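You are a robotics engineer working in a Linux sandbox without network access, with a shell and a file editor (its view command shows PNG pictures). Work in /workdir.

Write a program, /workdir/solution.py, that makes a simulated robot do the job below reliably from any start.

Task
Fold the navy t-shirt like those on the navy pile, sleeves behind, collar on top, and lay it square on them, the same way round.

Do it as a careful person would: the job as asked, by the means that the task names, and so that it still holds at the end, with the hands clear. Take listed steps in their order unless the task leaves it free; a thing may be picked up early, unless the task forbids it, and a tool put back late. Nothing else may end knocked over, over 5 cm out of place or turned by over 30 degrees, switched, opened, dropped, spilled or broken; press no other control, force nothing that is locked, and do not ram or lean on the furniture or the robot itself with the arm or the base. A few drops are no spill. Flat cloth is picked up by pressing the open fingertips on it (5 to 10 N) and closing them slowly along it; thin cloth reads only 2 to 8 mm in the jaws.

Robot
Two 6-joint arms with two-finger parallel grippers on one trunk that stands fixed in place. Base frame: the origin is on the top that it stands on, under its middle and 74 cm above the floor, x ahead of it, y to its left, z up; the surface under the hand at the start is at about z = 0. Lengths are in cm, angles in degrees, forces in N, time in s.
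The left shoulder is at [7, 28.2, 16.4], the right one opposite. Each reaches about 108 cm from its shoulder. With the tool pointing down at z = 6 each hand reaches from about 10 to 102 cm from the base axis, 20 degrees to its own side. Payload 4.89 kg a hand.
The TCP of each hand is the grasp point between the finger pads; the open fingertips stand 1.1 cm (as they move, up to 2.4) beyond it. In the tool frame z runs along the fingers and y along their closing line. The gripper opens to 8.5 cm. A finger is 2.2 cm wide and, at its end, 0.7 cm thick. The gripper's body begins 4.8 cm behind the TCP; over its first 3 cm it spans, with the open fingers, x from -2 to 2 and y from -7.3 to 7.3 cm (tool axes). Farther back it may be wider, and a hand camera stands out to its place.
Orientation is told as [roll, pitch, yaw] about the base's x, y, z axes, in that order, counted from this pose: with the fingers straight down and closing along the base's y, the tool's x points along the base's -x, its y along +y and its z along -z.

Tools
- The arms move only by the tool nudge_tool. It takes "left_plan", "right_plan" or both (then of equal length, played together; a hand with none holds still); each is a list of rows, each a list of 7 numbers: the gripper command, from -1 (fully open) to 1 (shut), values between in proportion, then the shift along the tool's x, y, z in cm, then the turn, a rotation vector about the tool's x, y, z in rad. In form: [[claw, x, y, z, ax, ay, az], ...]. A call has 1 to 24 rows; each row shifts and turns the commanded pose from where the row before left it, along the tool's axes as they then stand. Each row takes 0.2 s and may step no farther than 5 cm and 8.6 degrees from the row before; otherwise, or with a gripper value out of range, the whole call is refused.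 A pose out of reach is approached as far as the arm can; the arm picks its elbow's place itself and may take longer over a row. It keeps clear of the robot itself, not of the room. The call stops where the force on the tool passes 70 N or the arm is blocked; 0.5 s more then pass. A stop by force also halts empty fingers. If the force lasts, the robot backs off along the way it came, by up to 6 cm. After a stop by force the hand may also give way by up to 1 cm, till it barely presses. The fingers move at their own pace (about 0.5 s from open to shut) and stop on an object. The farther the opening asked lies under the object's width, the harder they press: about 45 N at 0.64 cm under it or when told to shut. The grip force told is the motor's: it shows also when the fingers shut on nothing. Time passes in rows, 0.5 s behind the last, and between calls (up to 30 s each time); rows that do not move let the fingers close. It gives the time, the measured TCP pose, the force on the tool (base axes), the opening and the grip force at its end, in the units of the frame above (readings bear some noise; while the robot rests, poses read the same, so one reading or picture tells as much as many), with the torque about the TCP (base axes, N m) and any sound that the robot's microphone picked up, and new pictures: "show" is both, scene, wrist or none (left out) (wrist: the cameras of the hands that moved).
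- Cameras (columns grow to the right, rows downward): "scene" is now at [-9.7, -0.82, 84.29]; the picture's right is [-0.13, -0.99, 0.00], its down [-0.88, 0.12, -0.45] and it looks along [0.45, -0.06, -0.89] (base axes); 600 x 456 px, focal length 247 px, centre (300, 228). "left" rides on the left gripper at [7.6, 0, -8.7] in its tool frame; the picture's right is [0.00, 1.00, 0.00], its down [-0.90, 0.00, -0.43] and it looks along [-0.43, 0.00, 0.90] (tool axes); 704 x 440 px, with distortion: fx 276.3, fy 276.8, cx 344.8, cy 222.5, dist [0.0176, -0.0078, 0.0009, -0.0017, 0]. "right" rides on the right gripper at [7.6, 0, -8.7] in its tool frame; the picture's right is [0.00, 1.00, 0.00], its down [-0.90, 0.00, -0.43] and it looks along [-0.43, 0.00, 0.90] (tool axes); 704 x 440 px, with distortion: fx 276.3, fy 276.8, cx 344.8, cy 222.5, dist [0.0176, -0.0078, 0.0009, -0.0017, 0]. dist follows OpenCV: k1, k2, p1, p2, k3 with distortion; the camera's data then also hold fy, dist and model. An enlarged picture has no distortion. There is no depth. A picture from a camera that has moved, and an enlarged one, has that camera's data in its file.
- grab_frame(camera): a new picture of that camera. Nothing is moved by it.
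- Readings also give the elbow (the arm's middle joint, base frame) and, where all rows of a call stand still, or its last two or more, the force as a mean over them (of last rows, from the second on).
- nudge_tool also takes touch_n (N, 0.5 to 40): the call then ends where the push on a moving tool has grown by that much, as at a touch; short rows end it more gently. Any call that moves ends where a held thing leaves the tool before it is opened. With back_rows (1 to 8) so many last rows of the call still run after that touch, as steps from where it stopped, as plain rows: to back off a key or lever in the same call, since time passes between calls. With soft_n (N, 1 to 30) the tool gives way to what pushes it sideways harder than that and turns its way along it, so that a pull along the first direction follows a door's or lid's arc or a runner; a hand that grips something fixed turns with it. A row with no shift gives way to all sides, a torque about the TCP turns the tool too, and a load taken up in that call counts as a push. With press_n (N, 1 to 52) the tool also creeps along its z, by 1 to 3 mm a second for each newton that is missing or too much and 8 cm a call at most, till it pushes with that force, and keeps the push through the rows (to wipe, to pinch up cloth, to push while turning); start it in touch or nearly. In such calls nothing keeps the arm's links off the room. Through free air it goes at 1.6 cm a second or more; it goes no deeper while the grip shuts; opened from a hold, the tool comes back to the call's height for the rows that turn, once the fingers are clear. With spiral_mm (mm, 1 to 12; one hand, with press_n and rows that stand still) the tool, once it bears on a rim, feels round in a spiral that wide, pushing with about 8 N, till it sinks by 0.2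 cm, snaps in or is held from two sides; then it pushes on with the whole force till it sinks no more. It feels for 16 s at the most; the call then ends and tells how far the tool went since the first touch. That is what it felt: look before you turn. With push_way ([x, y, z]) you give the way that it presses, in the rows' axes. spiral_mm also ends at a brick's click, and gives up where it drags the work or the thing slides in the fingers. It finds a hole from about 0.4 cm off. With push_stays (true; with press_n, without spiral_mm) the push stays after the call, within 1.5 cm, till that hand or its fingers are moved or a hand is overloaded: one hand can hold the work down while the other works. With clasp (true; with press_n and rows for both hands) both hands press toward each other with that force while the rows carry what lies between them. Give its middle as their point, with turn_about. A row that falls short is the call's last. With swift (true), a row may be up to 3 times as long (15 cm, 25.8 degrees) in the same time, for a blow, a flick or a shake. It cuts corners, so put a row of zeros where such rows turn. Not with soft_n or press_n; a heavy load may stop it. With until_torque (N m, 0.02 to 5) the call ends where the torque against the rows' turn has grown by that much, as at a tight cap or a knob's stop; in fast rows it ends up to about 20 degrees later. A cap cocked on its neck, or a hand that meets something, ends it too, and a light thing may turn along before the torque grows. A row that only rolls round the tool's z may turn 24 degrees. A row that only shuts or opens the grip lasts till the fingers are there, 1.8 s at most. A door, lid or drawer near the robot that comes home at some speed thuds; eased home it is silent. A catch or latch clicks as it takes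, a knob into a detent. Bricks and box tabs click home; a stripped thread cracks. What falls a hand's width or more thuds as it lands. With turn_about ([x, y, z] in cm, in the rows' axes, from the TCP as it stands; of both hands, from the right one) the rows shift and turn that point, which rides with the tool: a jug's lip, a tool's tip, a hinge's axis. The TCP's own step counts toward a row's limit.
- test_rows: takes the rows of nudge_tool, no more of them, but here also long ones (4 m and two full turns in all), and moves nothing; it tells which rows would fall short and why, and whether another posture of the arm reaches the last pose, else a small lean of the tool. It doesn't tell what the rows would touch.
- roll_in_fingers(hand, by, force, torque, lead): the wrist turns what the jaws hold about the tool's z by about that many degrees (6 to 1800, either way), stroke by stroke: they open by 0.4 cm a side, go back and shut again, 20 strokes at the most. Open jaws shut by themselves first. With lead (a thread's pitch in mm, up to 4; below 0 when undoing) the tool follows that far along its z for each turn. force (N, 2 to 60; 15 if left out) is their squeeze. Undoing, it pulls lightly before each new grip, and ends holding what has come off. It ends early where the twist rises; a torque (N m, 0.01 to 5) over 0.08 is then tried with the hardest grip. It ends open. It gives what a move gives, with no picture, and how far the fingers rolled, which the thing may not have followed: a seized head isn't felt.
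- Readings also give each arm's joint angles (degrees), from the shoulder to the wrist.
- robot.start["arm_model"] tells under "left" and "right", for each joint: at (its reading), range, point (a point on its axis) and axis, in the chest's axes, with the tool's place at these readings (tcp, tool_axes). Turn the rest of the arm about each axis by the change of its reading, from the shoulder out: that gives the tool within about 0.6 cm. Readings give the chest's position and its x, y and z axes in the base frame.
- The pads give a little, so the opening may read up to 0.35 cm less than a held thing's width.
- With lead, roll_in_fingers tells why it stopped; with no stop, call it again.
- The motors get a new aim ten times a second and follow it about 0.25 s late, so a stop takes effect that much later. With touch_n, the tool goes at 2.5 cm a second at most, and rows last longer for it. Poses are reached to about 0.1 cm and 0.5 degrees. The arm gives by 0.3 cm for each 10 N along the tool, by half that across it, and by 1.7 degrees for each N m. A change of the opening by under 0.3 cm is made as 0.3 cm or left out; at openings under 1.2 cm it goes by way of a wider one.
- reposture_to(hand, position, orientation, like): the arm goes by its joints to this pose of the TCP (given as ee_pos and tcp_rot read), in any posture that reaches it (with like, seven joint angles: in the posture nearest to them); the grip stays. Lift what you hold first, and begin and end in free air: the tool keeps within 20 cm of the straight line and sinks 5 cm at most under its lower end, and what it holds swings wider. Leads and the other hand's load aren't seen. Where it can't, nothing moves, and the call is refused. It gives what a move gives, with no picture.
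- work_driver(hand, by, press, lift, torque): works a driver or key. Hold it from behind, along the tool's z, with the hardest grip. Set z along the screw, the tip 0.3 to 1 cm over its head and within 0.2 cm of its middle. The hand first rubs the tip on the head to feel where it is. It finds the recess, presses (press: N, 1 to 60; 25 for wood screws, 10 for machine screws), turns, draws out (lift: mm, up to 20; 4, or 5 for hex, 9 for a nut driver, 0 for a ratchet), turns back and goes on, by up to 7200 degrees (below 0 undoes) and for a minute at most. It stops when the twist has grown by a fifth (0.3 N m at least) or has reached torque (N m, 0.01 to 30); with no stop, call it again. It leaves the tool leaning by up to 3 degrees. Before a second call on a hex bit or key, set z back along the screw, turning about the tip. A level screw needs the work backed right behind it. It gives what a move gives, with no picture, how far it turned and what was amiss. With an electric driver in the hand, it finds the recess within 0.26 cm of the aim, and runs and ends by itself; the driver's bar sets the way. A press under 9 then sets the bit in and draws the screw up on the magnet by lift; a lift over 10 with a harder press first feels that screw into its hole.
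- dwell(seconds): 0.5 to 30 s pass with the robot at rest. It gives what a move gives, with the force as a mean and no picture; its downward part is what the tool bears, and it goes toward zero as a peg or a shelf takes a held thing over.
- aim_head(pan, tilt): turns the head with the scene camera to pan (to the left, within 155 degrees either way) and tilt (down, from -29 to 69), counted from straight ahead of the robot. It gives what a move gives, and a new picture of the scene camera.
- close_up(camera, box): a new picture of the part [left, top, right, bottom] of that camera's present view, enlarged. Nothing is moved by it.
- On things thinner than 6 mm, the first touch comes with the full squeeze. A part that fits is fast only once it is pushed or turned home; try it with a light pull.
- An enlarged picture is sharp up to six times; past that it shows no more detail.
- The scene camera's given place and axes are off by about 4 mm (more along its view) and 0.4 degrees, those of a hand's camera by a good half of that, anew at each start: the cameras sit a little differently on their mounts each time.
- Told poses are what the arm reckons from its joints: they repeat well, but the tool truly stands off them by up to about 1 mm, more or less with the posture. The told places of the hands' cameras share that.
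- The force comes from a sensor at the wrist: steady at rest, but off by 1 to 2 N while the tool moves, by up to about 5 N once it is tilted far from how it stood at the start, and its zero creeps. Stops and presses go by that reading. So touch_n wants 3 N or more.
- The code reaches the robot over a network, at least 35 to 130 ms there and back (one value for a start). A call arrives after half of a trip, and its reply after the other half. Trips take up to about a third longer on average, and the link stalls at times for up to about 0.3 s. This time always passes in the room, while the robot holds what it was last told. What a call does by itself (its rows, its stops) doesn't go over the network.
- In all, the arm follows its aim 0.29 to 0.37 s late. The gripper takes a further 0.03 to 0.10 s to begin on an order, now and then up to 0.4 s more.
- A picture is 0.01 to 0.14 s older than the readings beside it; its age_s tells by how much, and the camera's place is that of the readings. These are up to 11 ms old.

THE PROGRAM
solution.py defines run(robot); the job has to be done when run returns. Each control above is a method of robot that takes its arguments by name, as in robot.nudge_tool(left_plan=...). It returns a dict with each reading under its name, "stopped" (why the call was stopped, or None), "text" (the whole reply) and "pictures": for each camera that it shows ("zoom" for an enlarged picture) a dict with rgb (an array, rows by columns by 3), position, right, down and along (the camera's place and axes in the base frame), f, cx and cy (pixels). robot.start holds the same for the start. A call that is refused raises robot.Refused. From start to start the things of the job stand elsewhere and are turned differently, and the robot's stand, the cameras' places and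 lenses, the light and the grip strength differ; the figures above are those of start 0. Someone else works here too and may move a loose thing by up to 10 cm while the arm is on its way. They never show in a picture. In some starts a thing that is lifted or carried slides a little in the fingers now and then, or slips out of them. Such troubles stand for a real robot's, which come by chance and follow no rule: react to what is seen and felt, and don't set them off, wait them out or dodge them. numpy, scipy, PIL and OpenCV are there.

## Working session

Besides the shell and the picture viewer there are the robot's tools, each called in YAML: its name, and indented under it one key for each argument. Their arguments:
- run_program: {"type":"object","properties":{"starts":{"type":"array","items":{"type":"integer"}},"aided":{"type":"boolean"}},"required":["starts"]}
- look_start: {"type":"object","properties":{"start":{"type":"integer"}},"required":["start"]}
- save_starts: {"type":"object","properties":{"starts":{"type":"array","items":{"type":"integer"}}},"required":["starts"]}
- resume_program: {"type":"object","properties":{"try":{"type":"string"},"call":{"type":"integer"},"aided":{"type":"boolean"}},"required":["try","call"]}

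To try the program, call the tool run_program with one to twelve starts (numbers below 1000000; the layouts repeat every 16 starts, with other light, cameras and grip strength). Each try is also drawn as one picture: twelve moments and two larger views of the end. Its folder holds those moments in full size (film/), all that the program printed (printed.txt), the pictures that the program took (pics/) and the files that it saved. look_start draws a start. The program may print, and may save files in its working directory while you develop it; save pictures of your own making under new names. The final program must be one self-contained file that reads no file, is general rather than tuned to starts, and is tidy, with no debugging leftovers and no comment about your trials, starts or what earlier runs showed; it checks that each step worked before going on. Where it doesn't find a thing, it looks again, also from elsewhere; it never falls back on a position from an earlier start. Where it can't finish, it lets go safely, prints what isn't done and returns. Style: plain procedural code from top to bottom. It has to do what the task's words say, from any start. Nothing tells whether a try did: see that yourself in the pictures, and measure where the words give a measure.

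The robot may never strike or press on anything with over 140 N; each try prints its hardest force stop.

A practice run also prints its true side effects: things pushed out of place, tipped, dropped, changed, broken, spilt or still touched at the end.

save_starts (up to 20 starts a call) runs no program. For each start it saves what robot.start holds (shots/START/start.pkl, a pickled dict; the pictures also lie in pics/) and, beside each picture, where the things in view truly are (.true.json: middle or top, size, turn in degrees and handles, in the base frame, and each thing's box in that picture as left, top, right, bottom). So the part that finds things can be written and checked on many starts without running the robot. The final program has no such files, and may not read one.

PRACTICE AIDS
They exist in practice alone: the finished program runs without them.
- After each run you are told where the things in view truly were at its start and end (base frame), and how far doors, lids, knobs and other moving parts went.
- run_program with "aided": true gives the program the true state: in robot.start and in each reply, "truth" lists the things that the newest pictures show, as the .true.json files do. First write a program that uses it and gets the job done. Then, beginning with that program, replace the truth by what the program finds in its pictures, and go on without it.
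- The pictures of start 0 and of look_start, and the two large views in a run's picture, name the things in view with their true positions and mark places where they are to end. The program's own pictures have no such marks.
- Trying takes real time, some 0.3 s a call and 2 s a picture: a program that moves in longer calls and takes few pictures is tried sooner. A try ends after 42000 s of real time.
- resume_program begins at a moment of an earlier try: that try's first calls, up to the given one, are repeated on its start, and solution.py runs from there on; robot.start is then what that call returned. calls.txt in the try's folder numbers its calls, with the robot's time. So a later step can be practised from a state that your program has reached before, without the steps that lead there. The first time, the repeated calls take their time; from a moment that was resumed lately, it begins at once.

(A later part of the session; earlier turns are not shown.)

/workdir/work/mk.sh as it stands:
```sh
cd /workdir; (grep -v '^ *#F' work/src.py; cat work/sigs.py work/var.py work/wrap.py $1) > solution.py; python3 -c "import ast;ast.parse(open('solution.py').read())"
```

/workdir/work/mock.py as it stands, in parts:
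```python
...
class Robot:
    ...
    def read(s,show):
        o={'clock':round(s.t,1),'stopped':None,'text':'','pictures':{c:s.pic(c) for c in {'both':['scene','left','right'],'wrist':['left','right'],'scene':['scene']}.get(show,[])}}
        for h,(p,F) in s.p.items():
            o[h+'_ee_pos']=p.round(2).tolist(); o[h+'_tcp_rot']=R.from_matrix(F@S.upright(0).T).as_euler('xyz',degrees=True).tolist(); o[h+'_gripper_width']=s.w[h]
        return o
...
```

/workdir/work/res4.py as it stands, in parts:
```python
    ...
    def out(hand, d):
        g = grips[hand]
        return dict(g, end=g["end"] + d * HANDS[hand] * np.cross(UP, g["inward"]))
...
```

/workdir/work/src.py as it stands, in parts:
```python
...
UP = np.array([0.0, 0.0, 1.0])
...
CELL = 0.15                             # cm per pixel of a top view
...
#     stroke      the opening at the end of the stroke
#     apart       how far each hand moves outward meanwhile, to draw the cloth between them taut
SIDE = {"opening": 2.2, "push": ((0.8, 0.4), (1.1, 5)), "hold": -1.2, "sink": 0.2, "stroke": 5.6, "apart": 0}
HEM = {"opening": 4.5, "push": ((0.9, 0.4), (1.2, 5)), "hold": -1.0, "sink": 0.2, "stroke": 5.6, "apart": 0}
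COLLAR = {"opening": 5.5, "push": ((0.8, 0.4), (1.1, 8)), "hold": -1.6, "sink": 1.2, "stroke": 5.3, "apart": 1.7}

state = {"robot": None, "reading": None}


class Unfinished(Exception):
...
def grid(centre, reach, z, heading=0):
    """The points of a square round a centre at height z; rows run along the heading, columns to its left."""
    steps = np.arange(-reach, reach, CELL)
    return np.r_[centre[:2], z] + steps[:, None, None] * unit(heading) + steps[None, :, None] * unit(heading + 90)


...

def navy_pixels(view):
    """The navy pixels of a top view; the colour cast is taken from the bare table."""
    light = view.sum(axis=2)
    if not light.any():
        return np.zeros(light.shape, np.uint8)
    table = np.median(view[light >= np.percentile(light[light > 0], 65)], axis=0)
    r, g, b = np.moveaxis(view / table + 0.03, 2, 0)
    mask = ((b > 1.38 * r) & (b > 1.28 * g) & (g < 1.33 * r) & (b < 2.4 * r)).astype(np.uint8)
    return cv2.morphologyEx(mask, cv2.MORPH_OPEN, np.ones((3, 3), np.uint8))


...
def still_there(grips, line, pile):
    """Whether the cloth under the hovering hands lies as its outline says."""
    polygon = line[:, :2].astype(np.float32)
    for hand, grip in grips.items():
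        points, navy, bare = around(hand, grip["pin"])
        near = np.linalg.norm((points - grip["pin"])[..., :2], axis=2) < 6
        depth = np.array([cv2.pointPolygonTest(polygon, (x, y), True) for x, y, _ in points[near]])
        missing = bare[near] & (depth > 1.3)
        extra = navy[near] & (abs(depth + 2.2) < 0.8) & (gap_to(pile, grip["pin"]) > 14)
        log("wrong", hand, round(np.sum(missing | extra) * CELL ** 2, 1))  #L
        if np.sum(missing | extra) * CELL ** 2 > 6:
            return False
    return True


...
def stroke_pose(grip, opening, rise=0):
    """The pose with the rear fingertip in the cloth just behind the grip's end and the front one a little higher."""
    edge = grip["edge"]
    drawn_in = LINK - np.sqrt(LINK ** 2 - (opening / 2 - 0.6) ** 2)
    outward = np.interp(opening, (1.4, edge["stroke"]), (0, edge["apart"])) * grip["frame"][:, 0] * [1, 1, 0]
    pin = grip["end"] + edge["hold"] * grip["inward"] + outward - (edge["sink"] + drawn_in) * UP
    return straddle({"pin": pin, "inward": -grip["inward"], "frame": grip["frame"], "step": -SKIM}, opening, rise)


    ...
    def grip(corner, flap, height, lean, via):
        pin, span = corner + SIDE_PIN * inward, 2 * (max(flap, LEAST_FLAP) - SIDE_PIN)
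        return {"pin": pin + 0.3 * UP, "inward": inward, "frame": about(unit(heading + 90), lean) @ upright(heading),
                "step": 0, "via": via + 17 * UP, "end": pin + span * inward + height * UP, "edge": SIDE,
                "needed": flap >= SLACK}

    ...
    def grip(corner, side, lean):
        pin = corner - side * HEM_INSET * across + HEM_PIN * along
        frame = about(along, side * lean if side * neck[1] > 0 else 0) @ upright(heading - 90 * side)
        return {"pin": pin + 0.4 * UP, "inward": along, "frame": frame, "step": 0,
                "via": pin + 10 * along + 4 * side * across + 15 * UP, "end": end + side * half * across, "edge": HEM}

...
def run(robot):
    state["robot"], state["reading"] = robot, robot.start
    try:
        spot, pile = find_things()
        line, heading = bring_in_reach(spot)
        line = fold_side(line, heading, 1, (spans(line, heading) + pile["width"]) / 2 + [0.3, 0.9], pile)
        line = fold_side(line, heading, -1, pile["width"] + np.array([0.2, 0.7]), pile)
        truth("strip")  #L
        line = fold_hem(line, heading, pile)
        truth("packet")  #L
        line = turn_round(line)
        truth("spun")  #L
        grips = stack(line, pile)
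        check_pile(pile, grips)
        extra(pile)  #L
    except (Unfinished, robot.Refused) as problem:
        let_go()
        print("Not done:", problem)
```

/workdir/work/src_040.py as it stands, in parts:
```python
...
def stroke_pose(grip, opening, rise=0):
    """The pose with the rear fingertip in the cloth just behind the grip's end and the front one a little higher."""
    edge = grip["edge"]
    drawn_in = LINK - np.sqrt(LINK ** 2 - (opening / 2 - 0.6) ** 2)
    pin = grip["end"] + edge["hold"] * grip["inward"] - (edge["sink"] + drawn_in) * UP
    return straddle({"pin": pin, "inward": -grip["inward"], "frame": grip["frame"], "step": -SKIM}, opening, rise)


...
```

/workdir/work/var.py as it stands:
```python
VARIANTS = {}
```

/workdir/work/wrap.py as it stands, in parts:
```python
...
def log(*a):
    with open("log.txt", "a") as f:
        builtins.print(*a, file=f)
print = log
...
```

View /workdir/work/v.png

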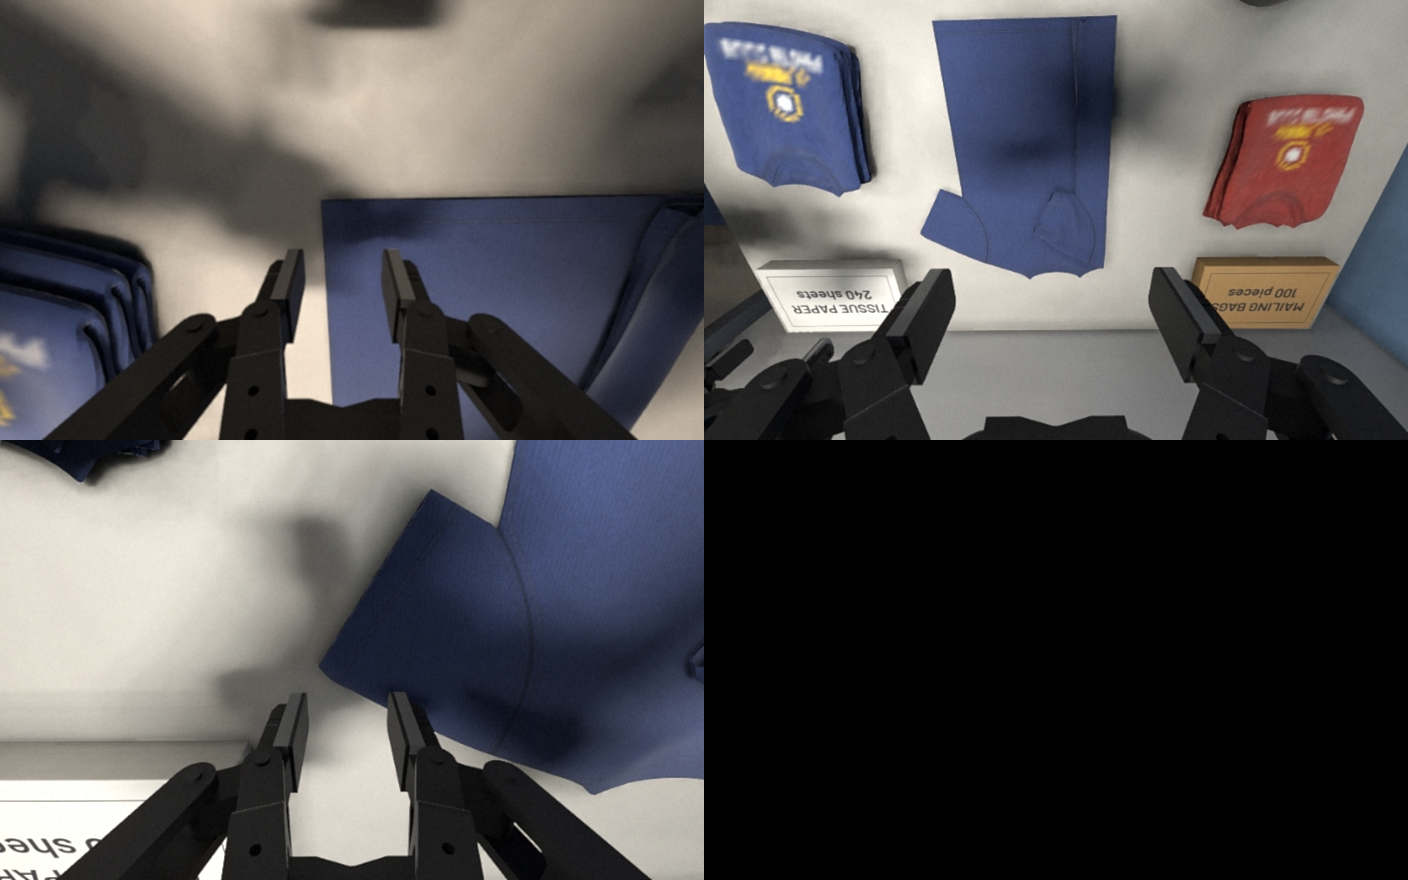

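```bash
cd /workdir; cat > work/sw.py <<'E'
import sys, json, numpy as np, cv2
from PIL import Image
src=open('work/src.py').read()
g={}
exec(src,g); g['log']=print
def load(p):
    d=json.load(open(p+'.json')); d={k:(np.array(v) if isinstance(v,list) else v) for k,v in d.items()}
    d['rgb']=np.array(Image.open(p+'.png').convert('RGB')); return d
R='runs/053_start89/pics/'
p=load(R+'022_right.png'[:-4])
spot=np.array([16.7,-1.0,0.3])
view=g['top_view'](p,0.5,spot,24)
g['state']['reading']={'pictures':{'right':p}}
pts,navy,bare=g['around']('right',spot)
light=view.sum(2)
print(np.percentile(light[light>0],[50,65,85,95]), np.median(view[light >= np.percentile(light[light > 0], 65)], axis=0), (light>0).mean())
o=np.concatenate([view, np.dstack([navy*255,bare*255,0*navy])],1).astype(np.uint8)
Image.fromarray(o).resize((1280,640)).save('work/v.png')
E
python3 work/sw.py
```

```text
[160.10131836 228.52389832 414.84285736 579.30813599] [125.37574  117.127686 129.33043 ] 0.624921875
```

View /workdir/work/v.png

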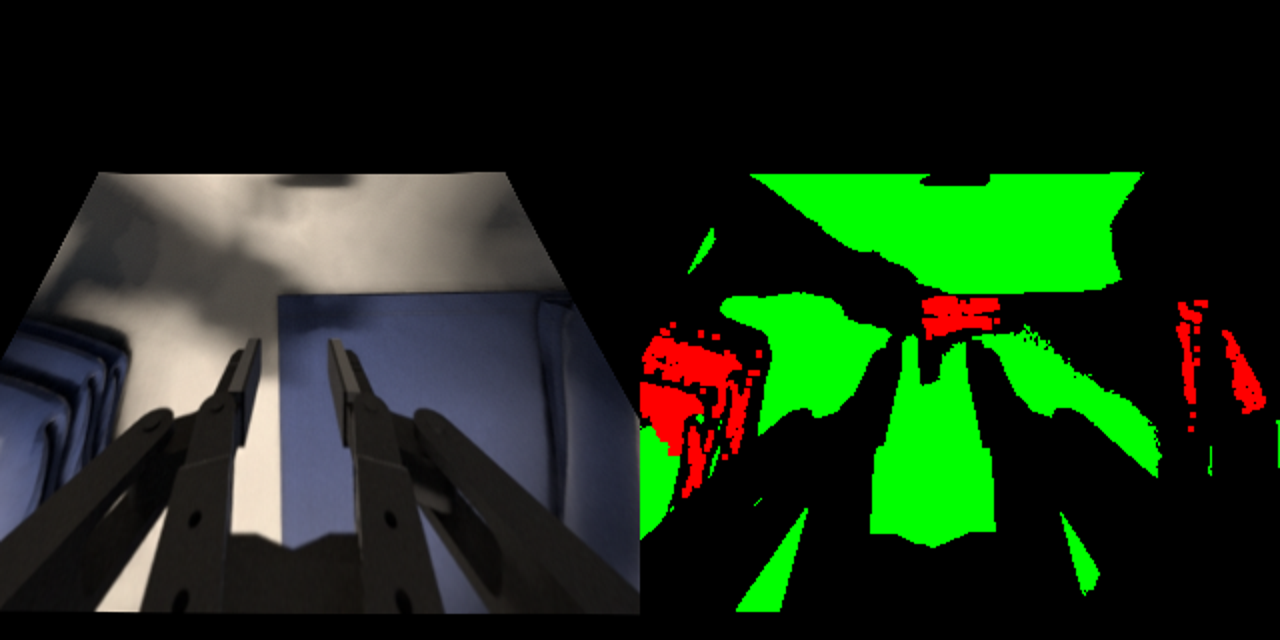

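```bash
cd /workdir; nproc; ls -d runs/0[3-5]*_start* | wc -l; ls runs/0[3-5]*_start*/pics/*_{left,right,scene}.png | wc -l; cat > work/mt.py <<'E'
import sys, json, glob, numpy as np, cv2, pickle
from PIL import Image
from multiprocessing import Pool
cv2.setNumThreads(1)
g={}
exec(open('work/src.py').read(),g); g['log']=print
def load(p):
    d=json.load(open(p[:-4]+'.json')); d={k:(np.array(v) if isinstance(v,list) else v) for k,v in d.items()}
    d['rgb']=np.array(Image.open(p).convert('RGB')); return d
def mask(view,table):
    r, gg, b = np.moveaxis(view / table + 0.03, 2, 0)
    m = ((b > 1.38 * r) & (b > 1.28 * gg) & (gg < 1.33 * r) & (b < 2.4 * r)).astype(np.uint8)
    return cv2.morphologyEx(m, cv2.MORPH_OPEN, np.ones((3, 3), np.uint8))
def told(view):
    light=view.sum(2); return np.median(view[light >= np.percentile(light[light > 0], 65)], axis=0)
def tnew(view,p):
    light=view.min(2); return np.median(view[light >= np.percentile(light[light > 0], p)], axis=0)
def getview(f):
    p=load(f); pos=p['position']; h=pos[2]
    ray=p['along']+0.28*p['down']
    spot=pos-ray*(pos[2]/ray[2])
    if 'scene' in f: return g['top_view'](p,1,np.array([40.,0,0]),66),h
    return g['top_view'](p,0.5,spot,24 if h<24 else 42),h
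def one(f):
    try: view,h=getview(f)
    except Exception as e: return None
    if not view.any(): return None
    ts=[told(view),tnew(view,65),tnew(view,80),tnew(view,90)]
    ms=[mask(view,t) for t in ts]
    return f,h,ts,[m.sum()*.0225 for m in ms]
if __name__=='__main__':
    fs=sorted(f for f in glob.glob('runs/0[45]*_start*/pics/*.png') if not f.split('/')[-1].startswith('000') or 'scene' in f)
    print(len(fs))
    with Pool(8) as P: R=[r for r in P.map(one,fs,chunksize=20) if r]
    pickle.dump(R,open('work/mt.pkl','wb'))
E
time python3 work/mt.py
```

```text
2
90
2974
2375
real	1m45.021s
user	3m9.966s
sys	0m16.568s
```

```bash
cd /workdir; python3 - <<'E'
import pickle, numpy as np
R=pickle.load(open('work/mt.pkl','rb'))
H=np.array([r[1] for r in R]); A=np.array([r[3] for r in R]); T=np.array([r[2] for r in R])
br=T[...,2]/T[...,0]
for lo,hi in((0,24),(24,70),(70,200)):
    s=(H>lo)&(H<=hi); print(lo,hi,s.sum())
    for k in (1,2,3):
        d=(A[s,k]-A[s,0])/(A[s,0]+30); print('  ',k,'area',np.percentile(d,[0,1,5,50,95,99,100]).round(3),'b/r',np.percentile(br[s,k]/br[s,0],[0,1,5,50,95,99,100]).round(3))
s=np.argsort(-abs(A[:,2]-A[:,0])/(A[:,0]+30))[:25]
for i in s: print(R[i][0],round(H[i]),A[i].round(),br[i].round(2))
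E
ls -d runs/0[45]* | wc -l; du -sh runs
```

```text
0 24 1036
   1 area [-0.012 -0.006 -0.001  0.     0.002  0.06   0.439] b/r [0.974 0.999 1.    1.    1.006 1.021 1.042]
   2 area [-0.134 -0.026 -0.014  0.     0.116  0.692  2.966] b/r [0.821 0.878 0.97  1.    1.044 1.151 1.243]
   3 area [-0.116 -0.036 -0.018  0.     0.111  0.698  3.   ] b/r [0.817 0.874 0.968 1.    1.047 1.153 1.273]
24 70 1163
   1 area [-0.012 -0.007 -0.003  0.     0.001  0.003  0.009] b/r [0.994 1.    1.    1.001 1.02  1.041 1.097]
   2 area [-0.025 -0.013 -0.005  0.001  0.007  0.014  0.084] b/r [0.938 0.953 0.98  1.001 1.021 1.042 1.076]
   3 area [-0.086 -0.026 -0.01   0.001  0.009  0.02   0.095] b/r [0.928 0.95  0.978 1.002 1.024 1.042 1.075]
70 200 176
   1 area [-0.011 -0.002  0.003  0.017  0.067  0.087  0.108] b/r [0.924 0.932 0.948 0.977 1.    1.018 1.031]
   2 area [0.    0.002 0.005 0.024 0.086 0.099 0.132] b/r [0.895 0.901 0.911 0.961 0.983 0.999 1.004]
   3 area [-0.005  0.001  0.006  0.024  0.091  0.109  0.137] b/r [0.883 0.892 0.902 0.955 0.982 0.995 0.998]
runs/040_start8/pics/022_right.png 15 [ 95.  95. 468. 472.] [1.21 1.21 1.   0.99]
runs/053_start89/pics/032_right.png 15 [104. 104. 451. 452.] [1.03 1.03 0.85 0.85]
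runs/053_start89/pics/022_right.png 15 [115. 115. 452. 453.] [1.02 1.02 0.85 0.85]
runs/053_start89/pics/027_right.png 15 [119. 119. 448. 450.] [1.03 1.03 0.85 0.84]
runs/053_start88/pics/023_right.png 15 [127. 127. 448. 451.] [1.06 1.06 0.91 0.91]
runs/053_start89/pics/037_right.png 15 [144. 144. 447. 449.] [1.02 1.02 0.85 0.85]
runs/040_start14/pics/028_right.png 15 [160. 160. 470. 481.] [1.01 1.01 0.88 0.87]
runs/045_start69/pics/006_left.png 16 [108. 108. 316. 317.] [1.13 1.13 0.99 0.98]
runs/044_start40/pics/023_right.png 15 [195. 195. 482. 486.] [1.22 1.22 1.06 1.06]
runs/045_start63/pics/010_right.png 16 [141. 205. 297. 299.] [0.78 0.8  0.92 0.92]
runs/045_start56/pics/023_right.png 15 [247. 247. 458. 464.] [0.98 0.98 0.84 0.83]
runs/040_start10/pics/042_right.png 15 [201. 201. 333. 324.] [1.05 1.05 0.94 0.94]
runs/044_start55/pics/006_right.png 15 [193. 291. 316. 315.] [0.76 0.79 0.86 0.87]
runs/051_start74/pics/019_right.png 15 [218. 218. 350. 354.] [1.03 1.03 0.91 0.9 ]
runs/051_start73/pics/035_right.png 15 [259. 259. 407. 414.] [1.08 1.08 0.94 0.93]
runs/045_start67/pics/023_right.png 15 [261. 261. 393. 395.] [0.97 0.97 0.87 0.87]
runs/051_start81/pics/009_right.png 15 [200. 257. 303. 304.] [0.76 0.78 0.9  0.9 ]
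runs/040_start10/pics/032_right.png 15 [226. 226. 338. 334.] [1.03 1.03 0.94 0.94]
runs/051_start84/pics/033_right.png 15 [237. 237. 346. 343.] [1.02 1.02 0.93 0.93]
runs/053_start101/pics/007_right.png 15 [205. 217. 301. 307.] [0.9  0.9  0.97 0.98]
runs/040_start3/pics/023_right.png 15 [261. 261. 370. 373.] [1.07 1.07 0.96 0.95]
runs/045_start62/pics/023_right.png 15 [352. 352. 492. 493.] [0.98 0.98 0.88 0.88]
runs/044_start44/pics/026_right.png 16 [251. 251. 351. 357.] [1.1  1.1  0.98 0.97]
runs/053_start95/pics/023_right.png 15 [272. 272. 374. 379.] [1.07 1.07 0.96 0.96]
runs/051_start78/pics/022_right.png 15 [328. 326. 442. 447.] [0.97 0.98 0.89 0.89]
69
4.8G	runs
```

```bash
cd /workdir; cat > work/mv.py <<'E'
import pickle, numpy as np, sys
sys.path.insert(0,'work')
from mt import *
R=pickle.load(open('work/mt.pkl','rb'))
A=np.array([r[3] for r in R]); H=np.array([r[1] for r in R])
d=(A[:,3]-A[:,0])/(A[:,0]+30)
idx=list(np.argsort(d)[:6])+list(np.argsort(-d)[[0,1,7,9,12,14]])
tiles=[]
for i in idx:
    view,h=getview(R[i][0]); t=tnew(view,85)
    r,gg,b=np.moveaxis(view/t+0.03,2,0)
    bare=(b<1.25*r)&(r>0.55)
    m=mask(view,t); mo=mask(view,told(view))
    o=np.concatenate([view,np.dstack([m*255,bare*160,mo*255])],1).astype(np.uint8)
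    tiles.append(cv2.resize(o,(560,280),interpolation=cv2.INTER_AREA)); print(R[i][0],A[i].round())
Image.fromarray(np.concatenate([np.concatenate(tiles[k:k+3],1) for k in range(0,12,3)],0)).save('work/v.png')
E
python3 work/mv.py
```

```text
runs/040_start8/pics/009_right.png [353. 353. 302. 309.]
runs/051_start84/pics/074_left.png [201. 201. 185. 178.]
runs/040_start5/pics/078_left.png [779. 778. 778. 710.]
runs/040_start4/pics/067_left.png [199. 199. 189. 184.]
runs/040_start11/pics/075_right.png [407. 406. 390. 382.]
runs/044_start55/pics/069_right.png [415. 412. 396. 393.]
runs/040_start8/pics/022_right.png [ 95.  95. 468. 472.]
runs/053_start89/pics/032_right.png [104. 104. 451. 452.]
runs/045_start69/pics/006_left.png [108. 108. 316. 317.]
runs/045_start63/pics/010_right.png [141. 205. 297. 299.]
runs/044_start55/pics/006_right.png [193. 291. 316. 315.]
runs/040_start10/pics/042_right.png [201. 201. 333. 324.]
```

View /workdir/work/v.png

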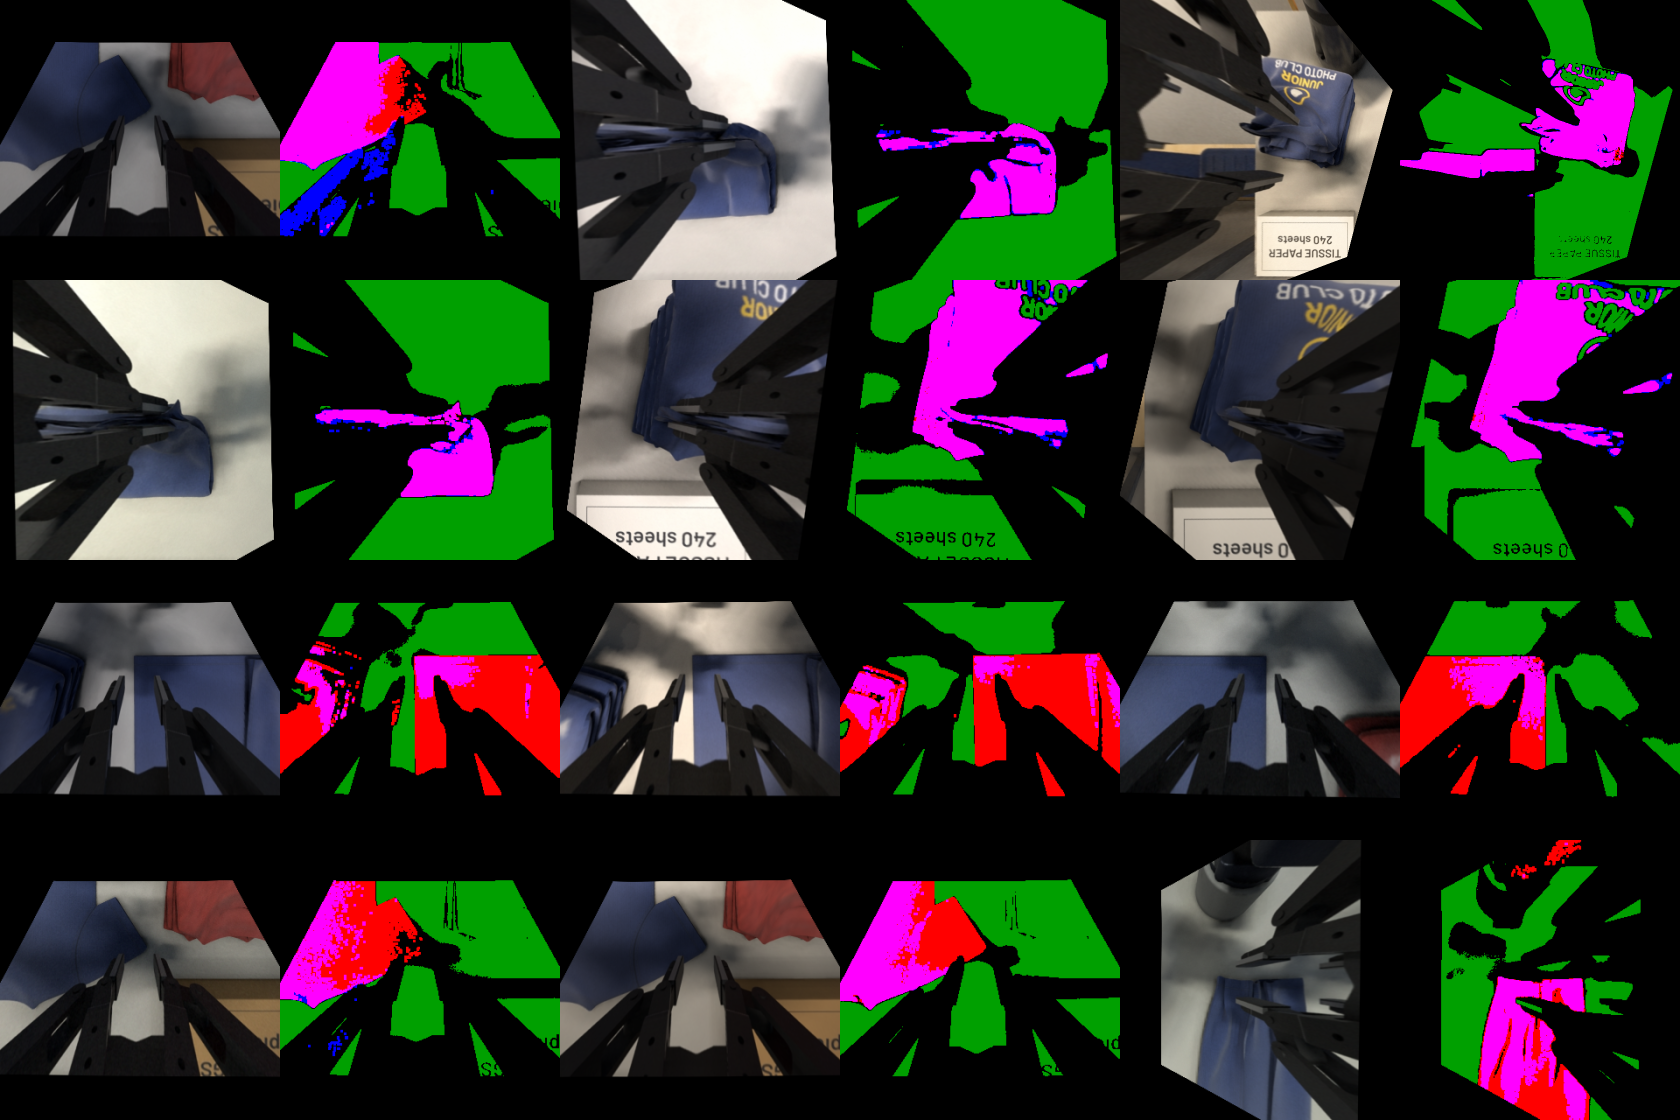

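```bash
cd /workdir; for r in 045 051 053; do for d in runs/${r}_start*; do echo $d $(stat -c %y $d/log.txt | cut -c12-19) $(stat -c %y $d/solution.py | cut -c12-19) $(tail -n1 $d/log.txt | cut -c1-40) $(tail -n1 $d/calls.txt 2>/dev/null); done; done
```

```text
runs/045_start56 03:02:38 02:24:14 final 0.7 0.1 68 127.4 s nudge_tool
runs/045_start58 03:01:19 02:24:12 final 1.3 0.8 60 129.1 s nudge_tool
runs/045_start59 03:03:29 02:24:27 final 0.4 0.6 64 138.4 s nudge_tool
runs/045_start61 03:04:21 02:24:13 final 0.7 0.7 61 134.9 s nudge_tool
runs/045_start62 03:09:41 02:24:28 final 0.4 0.8 72 146.3 s nudge_tool
runs/045_start63 03:02:39 02:24:26 final 1.0 1.0 65 131.3 s nudge_tool
runs/045_start66 03:02:51 02:24:25 final 0.8 0.5 60 128.5 s nudge_tool
runs/045_start67 03:02:10 02:24:12 final 0.6 0.7 65 125.2 s nudge_tool
runs/045_start68 03:03:31 02:24:14 final 1.0 1.0 62 130.2 s nudge_tool
runs/045_start69 03:03:33 02:24:25 final 0.7 0.1 66 126.0 s nudge_tool
runs/045_start70 03:03:46 02:24:13 final 1.2 0.8 65 128.6 s nudge_tool
runs/045_start71 03:03:20 02:24:28 final 0.5 0.3 60 133.8 s nudge_tool
runs/051_start72 04:57:31 03:56:12 Not done: the controller broke the call 64 123.2 s nudge_tool
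runs/051_start73 04:57:44 03:56:10 Not done: the controller broke the call 72 134.5 s nudge_tool
runs/051_start74 05:00:44 03:55:59 Not done: the t-shirt does not lie squar 63 136.9 s nudge_tool
runs/051_start76 04:59:44 03:55:59 final 0.6 1.0 66 141.8 s nudge_tool
runs/051_start77 04:42:22 03:56:00 TRUE laid {'centre': [31.5, -40.8, 7.6],
runs/051_start78 04:58:08 03:56:12 Not done: the controller broke the call 62 123.4 s nudge_tool
runs/051_start79 04:56:32 03:56:10 final 0.9 0.9 64 128.0 s nudge_tool
runs/051_start80 04:56:05 03:56:13 final 1.2 0.1 59 130.4 s nudge_tool
runs/051_start81 04:59:05 03:56:12 final 1.2 0.9 63 133.3 s nudge_tool
runs/051_start83 04:58:21 03:56:00 Not done: the controller broke the call 62 131.7 s nudge_tool
runs/051_start84 04:58:24 03:56:00 Not done: the controller broke the call 76 134.7 s nudge_tool
runs/051_start85 04:57:56 03:55:59 Not done: the controller broke the call 66 124.3 s nudge_tool
runs/053_start100 06:47:43 05:38:02 final 0.5 0.7 62 130.4 s nudge_tool
runs/053_start101 06:31:05 05:38:16 TRUE freed {'centre': [28.1, -47.8, 7.8]
runs/053_start86 06:41:02 05:38:17 final 0.9 0.3 64 128.0 s nudge_tool
runs/053_start87 06:45:54 05:38:03 final 1.0 0.6 60 130.1 s nudge_tool
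runs/053_start88 06:44:53 05:38:19 final 1.2 0.8 67 130.1 s nudge_tool
runs/053_start89 05:45:28 05:38:02 Not done: a side of the t-shirt could no 34 70.9 s nudge_tool
runs/053_start90 06:39:51 05:38:15 final 1.2 0.2 60 129.2 s nudge_tool
runs/053_start91 06:54:19 05:38:01 final 0.5 0.1 64 137.9 s nudge_tool
runs/053_start93 06:48:18 05:38:01 final 0.7 0.6 59 128.0 s nudge_tool
runs/053_start94 06:24:04 05:38:03 TRUE laid {'centre': [22.8, -20.8, 7.5],
runs/053_start95 06:50:35 05:38:17 final 0.3 1.4 65 128.8 s nudge_tool
runs/053_start99 06:27:15 05:38:17 TRUE freed {'centre': [25.7, -24.6, 7.5]
```

```bash
cd /workdir; for d in runs/045_start66 runs/051_start72 runs/051_start73 runs/051_start78 runs/051_start83 runs/051_start84 runs/051_start85 runs/051_start80 runs/053_start100 runs/053_start101 runs/053_start94; do echo $d; ls -l --time-style=+%T $d $d/pics | grep -E 'png|txt' | awk '{print $6,$7}' | sort | tail -n 14 | tr '\n' ' '; echo; done; cat runs/053_start94/printed.txt | tail -5; tail -n 6 runs/051_start72/log.txt | cut -c1-300
```

```text
runs/045_start66
00:00:00 060_left.png 00:00:00 060_right.png 00:00:00 062_scene.png 00:00:00 068_left.png 00:00:00 069_right.png 00:00:00 070_left.png 00:00:00 070_right.png 00:00:00 075_left.png 00:00:00 075_right.png 00:00:00 077_right.png 00:00:00 calls.txt 00:00:00 film.png 02:24:26 printed.txt 03:02:51 log.txt 
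runs/051_start72
00:00:00 058_scene.png 00:00:00 061_left.png 00:00:00 061_right.png 00:00:00 065_left.png 00:00:00 065_right.png 00:00:00 067_scene.png 00:00:00 074_left.png 00:00:00 075_right.png 00:00:00 076_left.png 00:00:00 076_right.png 00:00:00 calls.txt 00:00:00 film.png 03:56:12 printed.txt 04:57:31 log.txt 
runs/051_start73
00:00:00 070_scene.png 00:00:00 072_left.png 00:00:00 072_right.png 00:00:00 076_left.png 00:00:00 076_right.png 00:00:00 078_scene.png 00:00:00 084_left.png 00:00:00 085_right.png 00:00:00 086_left.png 00:00:00 086_right.png 00:00:00 calls.txt 00:00:00 film.png 03:56:11 printed.txt 04:57:44 log.txt 
runs/051_start78
00:00:00 058_scene.png 00:00:00 060_left.png 00:00:00 060_right.png 00:00:00 064_left.png 00:00:00 064_right.png 00:00:00 066_scene.png 00:00:00 072_left.png 00:00:00 073_right.png 00:00:00 074_left.png 00:00:00 074_right.png 00:00:00 calls.txt 00:00:00 film.png 03:56:12 printed.txt 04:58:08 log.txt 
runs/051_start83
00:00:00 058_scene.png 00:00:00 060_left.png 00:00:00 060_right.png 00:00:00 064_left.png 00:00:00 064_right.png 00:00:00 067_scene.png 00:00:00 073_left.png 00:00:00 074_right.png 00:00:00 075_left.png 00:00:00 075_right.png 00:00:00 calls.txt 00:00:00 film.png 03:56:01 printed.txt 04:58:21 log.txt 
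runs/051_start84
00:00:00 058_right.png 00:00:00 067_left.png 00:00:00 067_right.png 00:00:00 070_left.png 00:00:00 070_right.png 00:00:00 074_left.png 00:00:00 074_right.png 00:00:00 077_scene.png 00:00:00 090_left.png 00:00:00 091_right.png 00:00:00 calls.txt 00:00:00 film.png 03:56:01 printed.txt 04:58:24 log.txt 
runs/051_start85
00:00:00 056_scene.png 00:00:00 061_left.png 00:00:00 061_right.png 00:00:00 065_left.png 00:00:00 065_right.png 00:00:00 067_scene.png 00:00:00 076_left.png 00:00:00 077_right.png 00:00:00 078_left.png 00:00:00 078_right.png 00:00:00 calls.txt 00:00:00 film.png 03:56:00 printed.txt 04:57:56 log.txt 
runs/051_start80
00:00:00 059_left.png 00:00:00 059_right.png 00:00:00 062_scene.png 00:00:00 068_left.png 00:00:00 069_right.png 00:00:00 070_left.png 00:00:00 070_right.png 00:00:00 075_left.png 00:00:00 075_right.png 00:00:00 077_right.png 00:00:00 calls.txt 00:00:00 film.png 03:56:13 printed.txt 04:56:05 log.txt 
runs/053_start100
00:00:00 062_left.png 00:00:00 062_right.png 00:00:00 065_scene.png 00:00:00 071_left.png 00:00:00 072_right.png 00:00:00 073_left.png 00:00:00 073_right.png 00:00:00 078_left.png 00:00:00 078_right.png 00:00:00 080_right.png 00:00:00 calls.txt 00:00:00 film.png 05:38:03 printed.txt 06:47:43 log.txt 
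runs/053_start101
00:00:00 057_right.png 00:00:00 058_right.png 00:00:00 060_scene.png 00:00:00 065_left.png 00:00:00 065_right.png 00:00:00 069_left.png 00:00:00 069_right.png 00:00:00 072_scene.png 00:00:00 081_left.png 00:00:00 082_right.png 00:00:00 083_left.png 00:00:00 083_right.png 05:38:17 printed.txt 06:31:05 log.txt 
runs/053_start94
00:00:00 047_right.png 00:00:00 055_left.png 00:00:00 055_right.png 00:00:00 056_right.png 00:00:00 058_scene.png 00:00:00 060_left.png 00:00:00 060_right.png 00:00:00 064_left.png 00:00:00 064_right.png 00:00:00 066_scene.png 00:00:00 072_left.png 00:00:00 073_right.png 05:38:03 printed.txt 06:24:04 log.txt 
end pose 6 slice(None, None, None)
laid t=109.6 w=0.75,0.8 z=10.34,10.26 
touch t=111.2 w=0.75,0.8 z=10.26,10.2 
TRUE laid {'centre': [21.9, -23.1, 7.6], 'corners': [[15.5, -11.6, 6.8], [11.0, -30.0, 7.2], [26.8, -33.2, 7.0], [31.8, -15.4, 9.9]], 'own_corners': [[29.5, -19.4, 10.2], [26.8, -28.3, 9.5], [22.5, -19.6, 8.8], [22.8, -27.0, 6.7]], 'neck': [26.0, -24.1, 7.7], 'top_z': 10.7}
TRUE freed {'centre': [22.3, -23.2, 7.6], 'corners': [[15.7, -11.7, 6.8], [11.2, -30.1, 7.0], [30.2, -34.2, 7.5], [35.1, -15.7, 6.8]], 'own_corners': [[33.5, -20.9, 7.3], [29.8, -28.6, 7.6], [22.8, -19.6, 8.8], [23.1, -27.0, 6.8]], 'neck': [27.3, -24.1, 9.0], 'top_z': 11.7}
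Not done: the controller broke the call off; the robot may have moved
```

```bash
cd /workdir; cp work/src.py work/src_053.py; python3 - <<'E'
p='work/src.py'; s=open(p).read()
def rep(a,b):
    global s
    assert s.count(a)==1,(s.count(a),a); s=s.replace(a,b)
rep('''#     apart       how far each hand moves outward meanwhile, to draw the cloth between them taut
''','')
s=s.replace(', "apart": 0}','}').replace(', "apart": 1.7}','}')
rep('''    outward = np.interp(opening, (1.4, edge["stroke"]), (0, edge["apart"])) * grip["frame"][:, 0] * [1, 1, 0]
    pin = grip["end"] + edge["hold"] * grip["inward"] + outward - (edge["sink"] + drawn_in) * UP
''','''    pin = grip["end"] + edge["hold"] * grip["inward"] - (edge["sink"] + drawn_in) * UP
''')
rep('''def navy_pixels(view):
    """The navy pixels of a top view; the colour cast is taken from the bare table."""
    light = view.sum(axis=2)
    if not light.any():
        return np.zeros(light.shape, np.uint8)
    table = np.median(view[light >= np.percentile(light[light > 0], 65)], axis=0)
    r, g, b = np.moveaxis(view / table + 0.03, 2, 0)
    mask =''','''def colours(view):
    """Red, green and blue of a top view as parts of the white table's, which takes the colour cast out."""
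    white = view.min(axis=2)
    table = np.median(view[white >= np.percentile(white[white > 0], 85)], axis=0) if white.any() else 1
    return np.moveaxis(view / table + 0.03, 2, 0)


def navy_pixels(view):
    r, g, b = colours(view)
    mask =''')
rep('''    light = view.sum(axis=2)
    navy = navy_pixels(view) > 0
    return grid(spot, reach, 0), navy, ~navy & (light > 0.6 * np.percentile(light[light > 0], 85))
''','''    r, _, b = colours(view)
    return grid(spot, reach, 0), navy_pixels(view) > 0, (b > 0.55) & (b < 1.25 * r)
''')
rep('''    """Whether the cloth under the hovering hands lies as its outline says."""
''','''    """Whether the cloth under the hovering hands lies as its outline says, or a second look has said the same."""
''')
rep('''        if np.sum(missing | extra) * CELL ** 2 > 6:
            return False
''','''        confirmed = any(np.linalg.norm(pin - grip["pin"]) < 0.6 for pin in state["doubted"])
        if np.sum(missing | extra) * CELL ** 2 > 6 and not confirmed:
            state["doubted"].append(grip["pin"])
            return False
''')
rep('''state = {"robot": None, "reading": None}
''','''state = {}                              # the robot, its last reading and the pins at which the cloth looked amiss
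''')
rep('''    state["robot"], state["reading"] = robot, robot.start
''','''    state.update(robot=robot, reading=robot.start, doubted=[])
''')
open(p,'w').write(s)
E
diff work/src_053.py work/src.py; grep -n "state\[" work/res3.py work/res4.py work/mock.py | head; cat >> work/wrap.py <<'E'
import os
def wall():
    open("tick", "w").close(); t = os.path.getmtime("tick"); os.remove("tick"); return t
_nudge = nudge
def nudge(plans, **options):
    t = wall(); ok = _nudge(plans, **options); t = wall() - t
    if t > 60: log("REAL", round(t), len(list(plans.values())[0]), options, state["reading"]["clock"])
    return ok
E
```

```text
53,56c53,55
< #     apart       how far each hand moves outward meanwhile, to draw the cloth between them taut
< SIDE = {"opening": 2.2, "push": ((0.8, 0.4), (1.1, 5)), "hold": -1.2, "sink": 0.2, "stroke": 5.6, "apart": 0}
< HEM = {"opening": 4.5, "push": ((0.9, 0.4), (1.2, 5)), "hold": -1.0, "sink": 0.2, "stroke": 5.6, "apart": 0}
< COLLAR = {"opening": 5.5, "push": ((0.8, 0.4), (1.1, 8)), "hold": -1.6, "sink": 1.2, "stroke": 5.3, "apart": 1.7}
---
> SIDE = {"opening": 2.2, "push": ((0.8, 0.4), (1.1, 5)), "hold": -1.2, "sink": 0.2, "stroke": 5.6}
> HEM = {"opening": 4.5, "push": ((0.9, 0.4), (1.2, 5)), "hold": -1.0, "sink": 0.2, "stroke": 5.6}
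> COLLAR = {"opening": 5.5, "push": ((0.8, 0.4), (1.1, 8)), "hold": -1.6, "sink": 1.2, "stroke": 5.3}
58c57
< state = {"robot": None, "reading": None}
---
> state = {}                              # the robot, its last reading and the pins at which the cloth looked amiss
220a220,226
> def colours(view):
>     """Red, green and blue of a top view as parts of the white table's, which takes the colour cast out."""
>     white = view.min(axis=2)
>     table = np.median(view[white >= np.percentile(white[white > 0], 85)], axis=0) if white.any() else 1
>     return np.moveaxis(view / table + 0.03, 2, 0)
> 
> 
222,227c228
<     """The navy pixels of a top view; the colour cast is taken from the bare table."""
<     light = view.sum(axis=2)
<     if not light.any():
<         return np.zeros(light.shape, np.uint8)
<     table = np.median(view[light >= np.percentile(light[light > 0], 65)], axis=0)
<     r, g, b = np.moveaxis(view / table + 0.03, 2, 0)
---
>     r, g, b = colours(view)
268,270c269,270
<     light = view.sum(axis=2)
<     navy = navy_pixels(view) > 0
<     return grid(spot, reach, 0), navy, ~navy & (light > 0.6 * np.percentile(light[light > 0], 85))
---
>     r, _, b = colours(view)
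>     return grid(spot, reach, 0), navy_pixels(view) > 0, (b > 0.55) & (b < 1.25 * r)
438c438
<     """Whether the cloth under the hovering hands lies as its outline says."""
---
>     """Whether the cloth under the hovering hands lies as its outline says, or a second look has said the same."""
447c447,449
<         if np.sum(missing | extra) * CELL ** 2 > 6:
---
>         confirmed = any(np.linalg.norm(pin - grip["pin"]) < 0.6 for pin in state["doubted"])
>         if np.sum(missing | extra) * CELL ** 2 > 6 and not confirmed:
>             state["doubted"].append(grip["pin"])
532,533c534
<     outward = np.interp(opening, (1.4, edge["stroke"]), (0, edge["apart"])) * grip["frame"][:, 0] * [1, 1, 0]
<     pin = grip["end"] + edge["hold"] * grip["inward"] + outward - (edge["sink"] + drawn_in) * UP
---
>     pin = grip["end"] + edge["hold"] * grip["inward"] - (edge["sink"] + drawn_in) * UP
923c924
<     state["robot"], state["reading"] = robot, robot.start
---
>     state.update(robot=robot, reading=robot.start, doubted=[])
work/res3.py:9:    state["robot"], state["reading"] = robot, robot.start
work/res4.py:12:    state["robot"], state["reading"] = robot, robot.start
```

```bash
cd /workdir; cat > work/mo.py <<'E'
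import sys, json, glob, numpy as np, cv2, pickle
sys.path.insert(0,'work')
from mt import load, Pool
o={};n={}
exec(open('work/src_053.py').read(),o); exec(open('work/src.py').read(),n)
def one(f):
    p=load(f); pos=p['position']
    if 'scene' in f:
        return f,[[ (round(g['area'](l)),*g['centroid'](l)[:2].round(1)) for l in g['navy_things'](p,1.0)] for g in (o,n)]
    if pos[2]<27: return None
    ray=p['along']+0.14*p['down']; spot=pos-ray*(pos[2]/ray[2])
    L=[g['outline_near'](p,0.4,spot,0.3) for g in (o,n)]
    if L[0] is None or L[1] is None: return (f,'none',L[0] is None,L[1] is None) if (L[0] is None)!=(L[1] is None) else None
    from scipy.spatial import cKDTree
    return f,max(cKDTree(L[0]).query(L[1])[0].max(),cKDTree(L[1]).query(L[0])[0].max()),o['area'](L[0]),o['area'](L[1])
if __name__=='__main__':
    fs=sorted(f for f in glob.glob('runs/0[45]*_start*/pics/*.png') if (not f.split('/')[-1].startswith('000')) and 'scene' not in f)
    sc=sorted(glob.glob('runs/*_start*/pics/000_scene.png'))
    seen={}; 
    for f in sc: seen[f.split('/')[1].split('start')[1]]=f
    with Pool(2) as P: R=[r for r in P.map(one,fs+list(seen.values()),chunksize=20) if r]
    pickle.dump(R,open('work/mo.pkl','wb'))
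    W=[r for r in R if 'scene' not in r[0] and r[1]!='none']
    print(len(W),np.percentile([r[1] for r in W],[50,90,99,100]))
    for r in sorted(W,key=lambda r:-r[1])[:14]: print(r)
    print([r for r in R if r[1]=='none'])
    for f,(a,b) in [r for r in R if 'scene' in r[0]]:
        if len(a)!=len(b) or len(a)!=2 or max(np.hypot(x[1]-y[1],x[2]-y[2]) for x,y in zip(a,b))>1.0: print(f,np.round(a).tolist(),np.round(b).tolist())
E
time python3 work/mo.py
```

```text
668 [0.15       0.9        3.56167636 8.94986033]
('runs/040_start13/pics/073_left.png', np.float64(8.94986033410578), 520.0312487840602, 585.0112493705765)
('runs/044_start57/pics/076_left.png', np.float64(8.118035476640882), 640.4400099134427, 552.5662631177843)
('runs/051_start81/pics/074_left.png', np.float64(8.0232474721898), 534.0149895286613, 482.36623443603276)
('runs/053_start86/pics/074_left.png', np.float64(7.812969985863248), 775.4062301158901, 691.6612293433991)
('runs/044_start49/pics/074_right.png', np.float64(6.662769694353846), 618.1087559080133, 522.1912521028662)
('runs/053_start101/pics/083_right.png', np.float64(4.830372656431385), 424.51871945859057, 420.0862292003603)
('runs/051_start80/pics/070_left.png', np.float64(3.761980861195332), 529.3800165367093, 499.45500702382014)
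('runs/053_start90/pics/070_left.png', np.float64(3.4630189141845573), 485.9999979972836, 516.442495508194)
('runs/053_start99/pics/074_left.png', np.float64(3.3941125496954263), 477.49500420572076, 451.17000334740715)
('runs/040_start11/pics/078_right.png', np.float64(3.3841542518035475), 527.7712562656543, 513.2924987983642)
('runs/051_start83/pics/075_right.png', np.float64(3.3000000000000043), 561.8250096201862, 537.5475130105021)
('runs/045_start69/pics/076_right.png', np.float64(3.2206365830375843), 467.3700097131623, 438.5587609148097)
('runs/044_start49/pics/074_left.png', np.float64(3.1642534664593494), 503.82000778198017, 491.51249141693006)
('runs/044_start54/pics/076_left.png', np.float64(2.912473175842141), 483.91874356269545, 451.7549969387146)
[('runs/053_start95/pics/001_right.png', 'none', True, False)]
runs/053_start101/pics/000_scene.png [[1422.0, 36.0, -7.0]] [[1453.0, 36.0, -7.0]]
runs/053_start94/pics/000_scene.png [[1438.0, 36.0, 12.0], [397.0, 24.0, -22.0], [155.0, 32.0, -59.0]] [[1441.0, 36.0, 12.0], [398.0, 24.0, -22.0], [155.0, 32.0, -59.0]]
real	1m4.023s
user	1m42.866s
sys	0m22.966s
```

```bash
cd /workdir; sed -i 's/state\["robot"\], state\["reading"\] = robot, robot.start/state.update(robot=robot, reading=robot.start, doubted=[])/' work/res3.py work/res4.py; python3 - <<'E'
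import pickle, json, numpy as np
R=pickle.load(open('work/mo.pkl','rb'))
W=[r for r in R if 'scene' not in r[0] and r[1]!='none']
K=[]
for r in W:
    d=json.load(open(r[0][:-4]+'.json'))
    if d['position'][2]>30.5: K.append((round(float(r[1]),1),r[0],round(r[2]),round(r[3]),d['position']))
print(len(K),np.percentile([k[0] for k in K],[50,90,99]))
for k in sorted(K,reverse=True)[:16]: print(k)
E
sh work/mk.sh; python3 work/mock.py 100 | tail -3
```

```text
493 [0.2 0.2 0.9]
(2.9, 'runs/046_start68/pics/080_right.png', 592, 599, [29.06, -31.55, 38.94])
(1.1, 'runs/052_start74/pics/080_right.png', 565, 566, [31.53, -35.12, 38.88])
(1.0, 'runs/051_start80/pics/043_left.png', 449, 450, [47.41, 10.02, 30.81])
(0.9, 'runs/053_start91/pics/050_left.png', 437, 439, [47.37, 7.99, 30.77])
(0.9, 'runs/053_start88/pics/002_right.png', 454, 455, [24.36, -23.0, 38.9])
(0.9, 'runs/051_start84/pics/044_left.png', 455, 456, [47.07, 15.32, 30.76])
(0.9, 'runs/040_start8/pics/002_right.png', 460, 462, [24.67, -22.69, 38.88])
(0.8, 'runs/051_start79/pics/047_left.png', 431, 432, [47.25, 21.04, 30.75])
(0.8, 'runs/051_start76/pics/084_right.png', 546, 546, [32.43, -34.23, 38.95])
(0.8, 'runs/051_start73/pics/002_right.png', 455, 456, [28.4, -25.55, 38.92])
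(0.8, 'runs/044_start40/pics/057_right.png', 470, 471, [24.3, -22.72, 38.9])
(0.8, 'runs/040_start8/pics/056_right.png', 464, 465, [24.87, -22.66, 38.24])
(0.8, 'runs/040_start29/pics/041_left.png', 740, 741, [48.4, 11.3, 31.38])
(0.8, 'runs/040_start13/pics/043_left.png', 442, 444, [47.56, 10.59, 30.78])
(0.6, 'runs/053_start95/pics/002_right.png', 445, 446, [26.94, -25.02, 38.93])
(0.6, 'runs/053_start94/pics/047_left.png', 420, 421, [47.28, 20.9, 30.67])
height 5.0 print 8.5 [-3.1 -0.   0. ]
Not done: the t-shirt does not lie chest up on the pile
```

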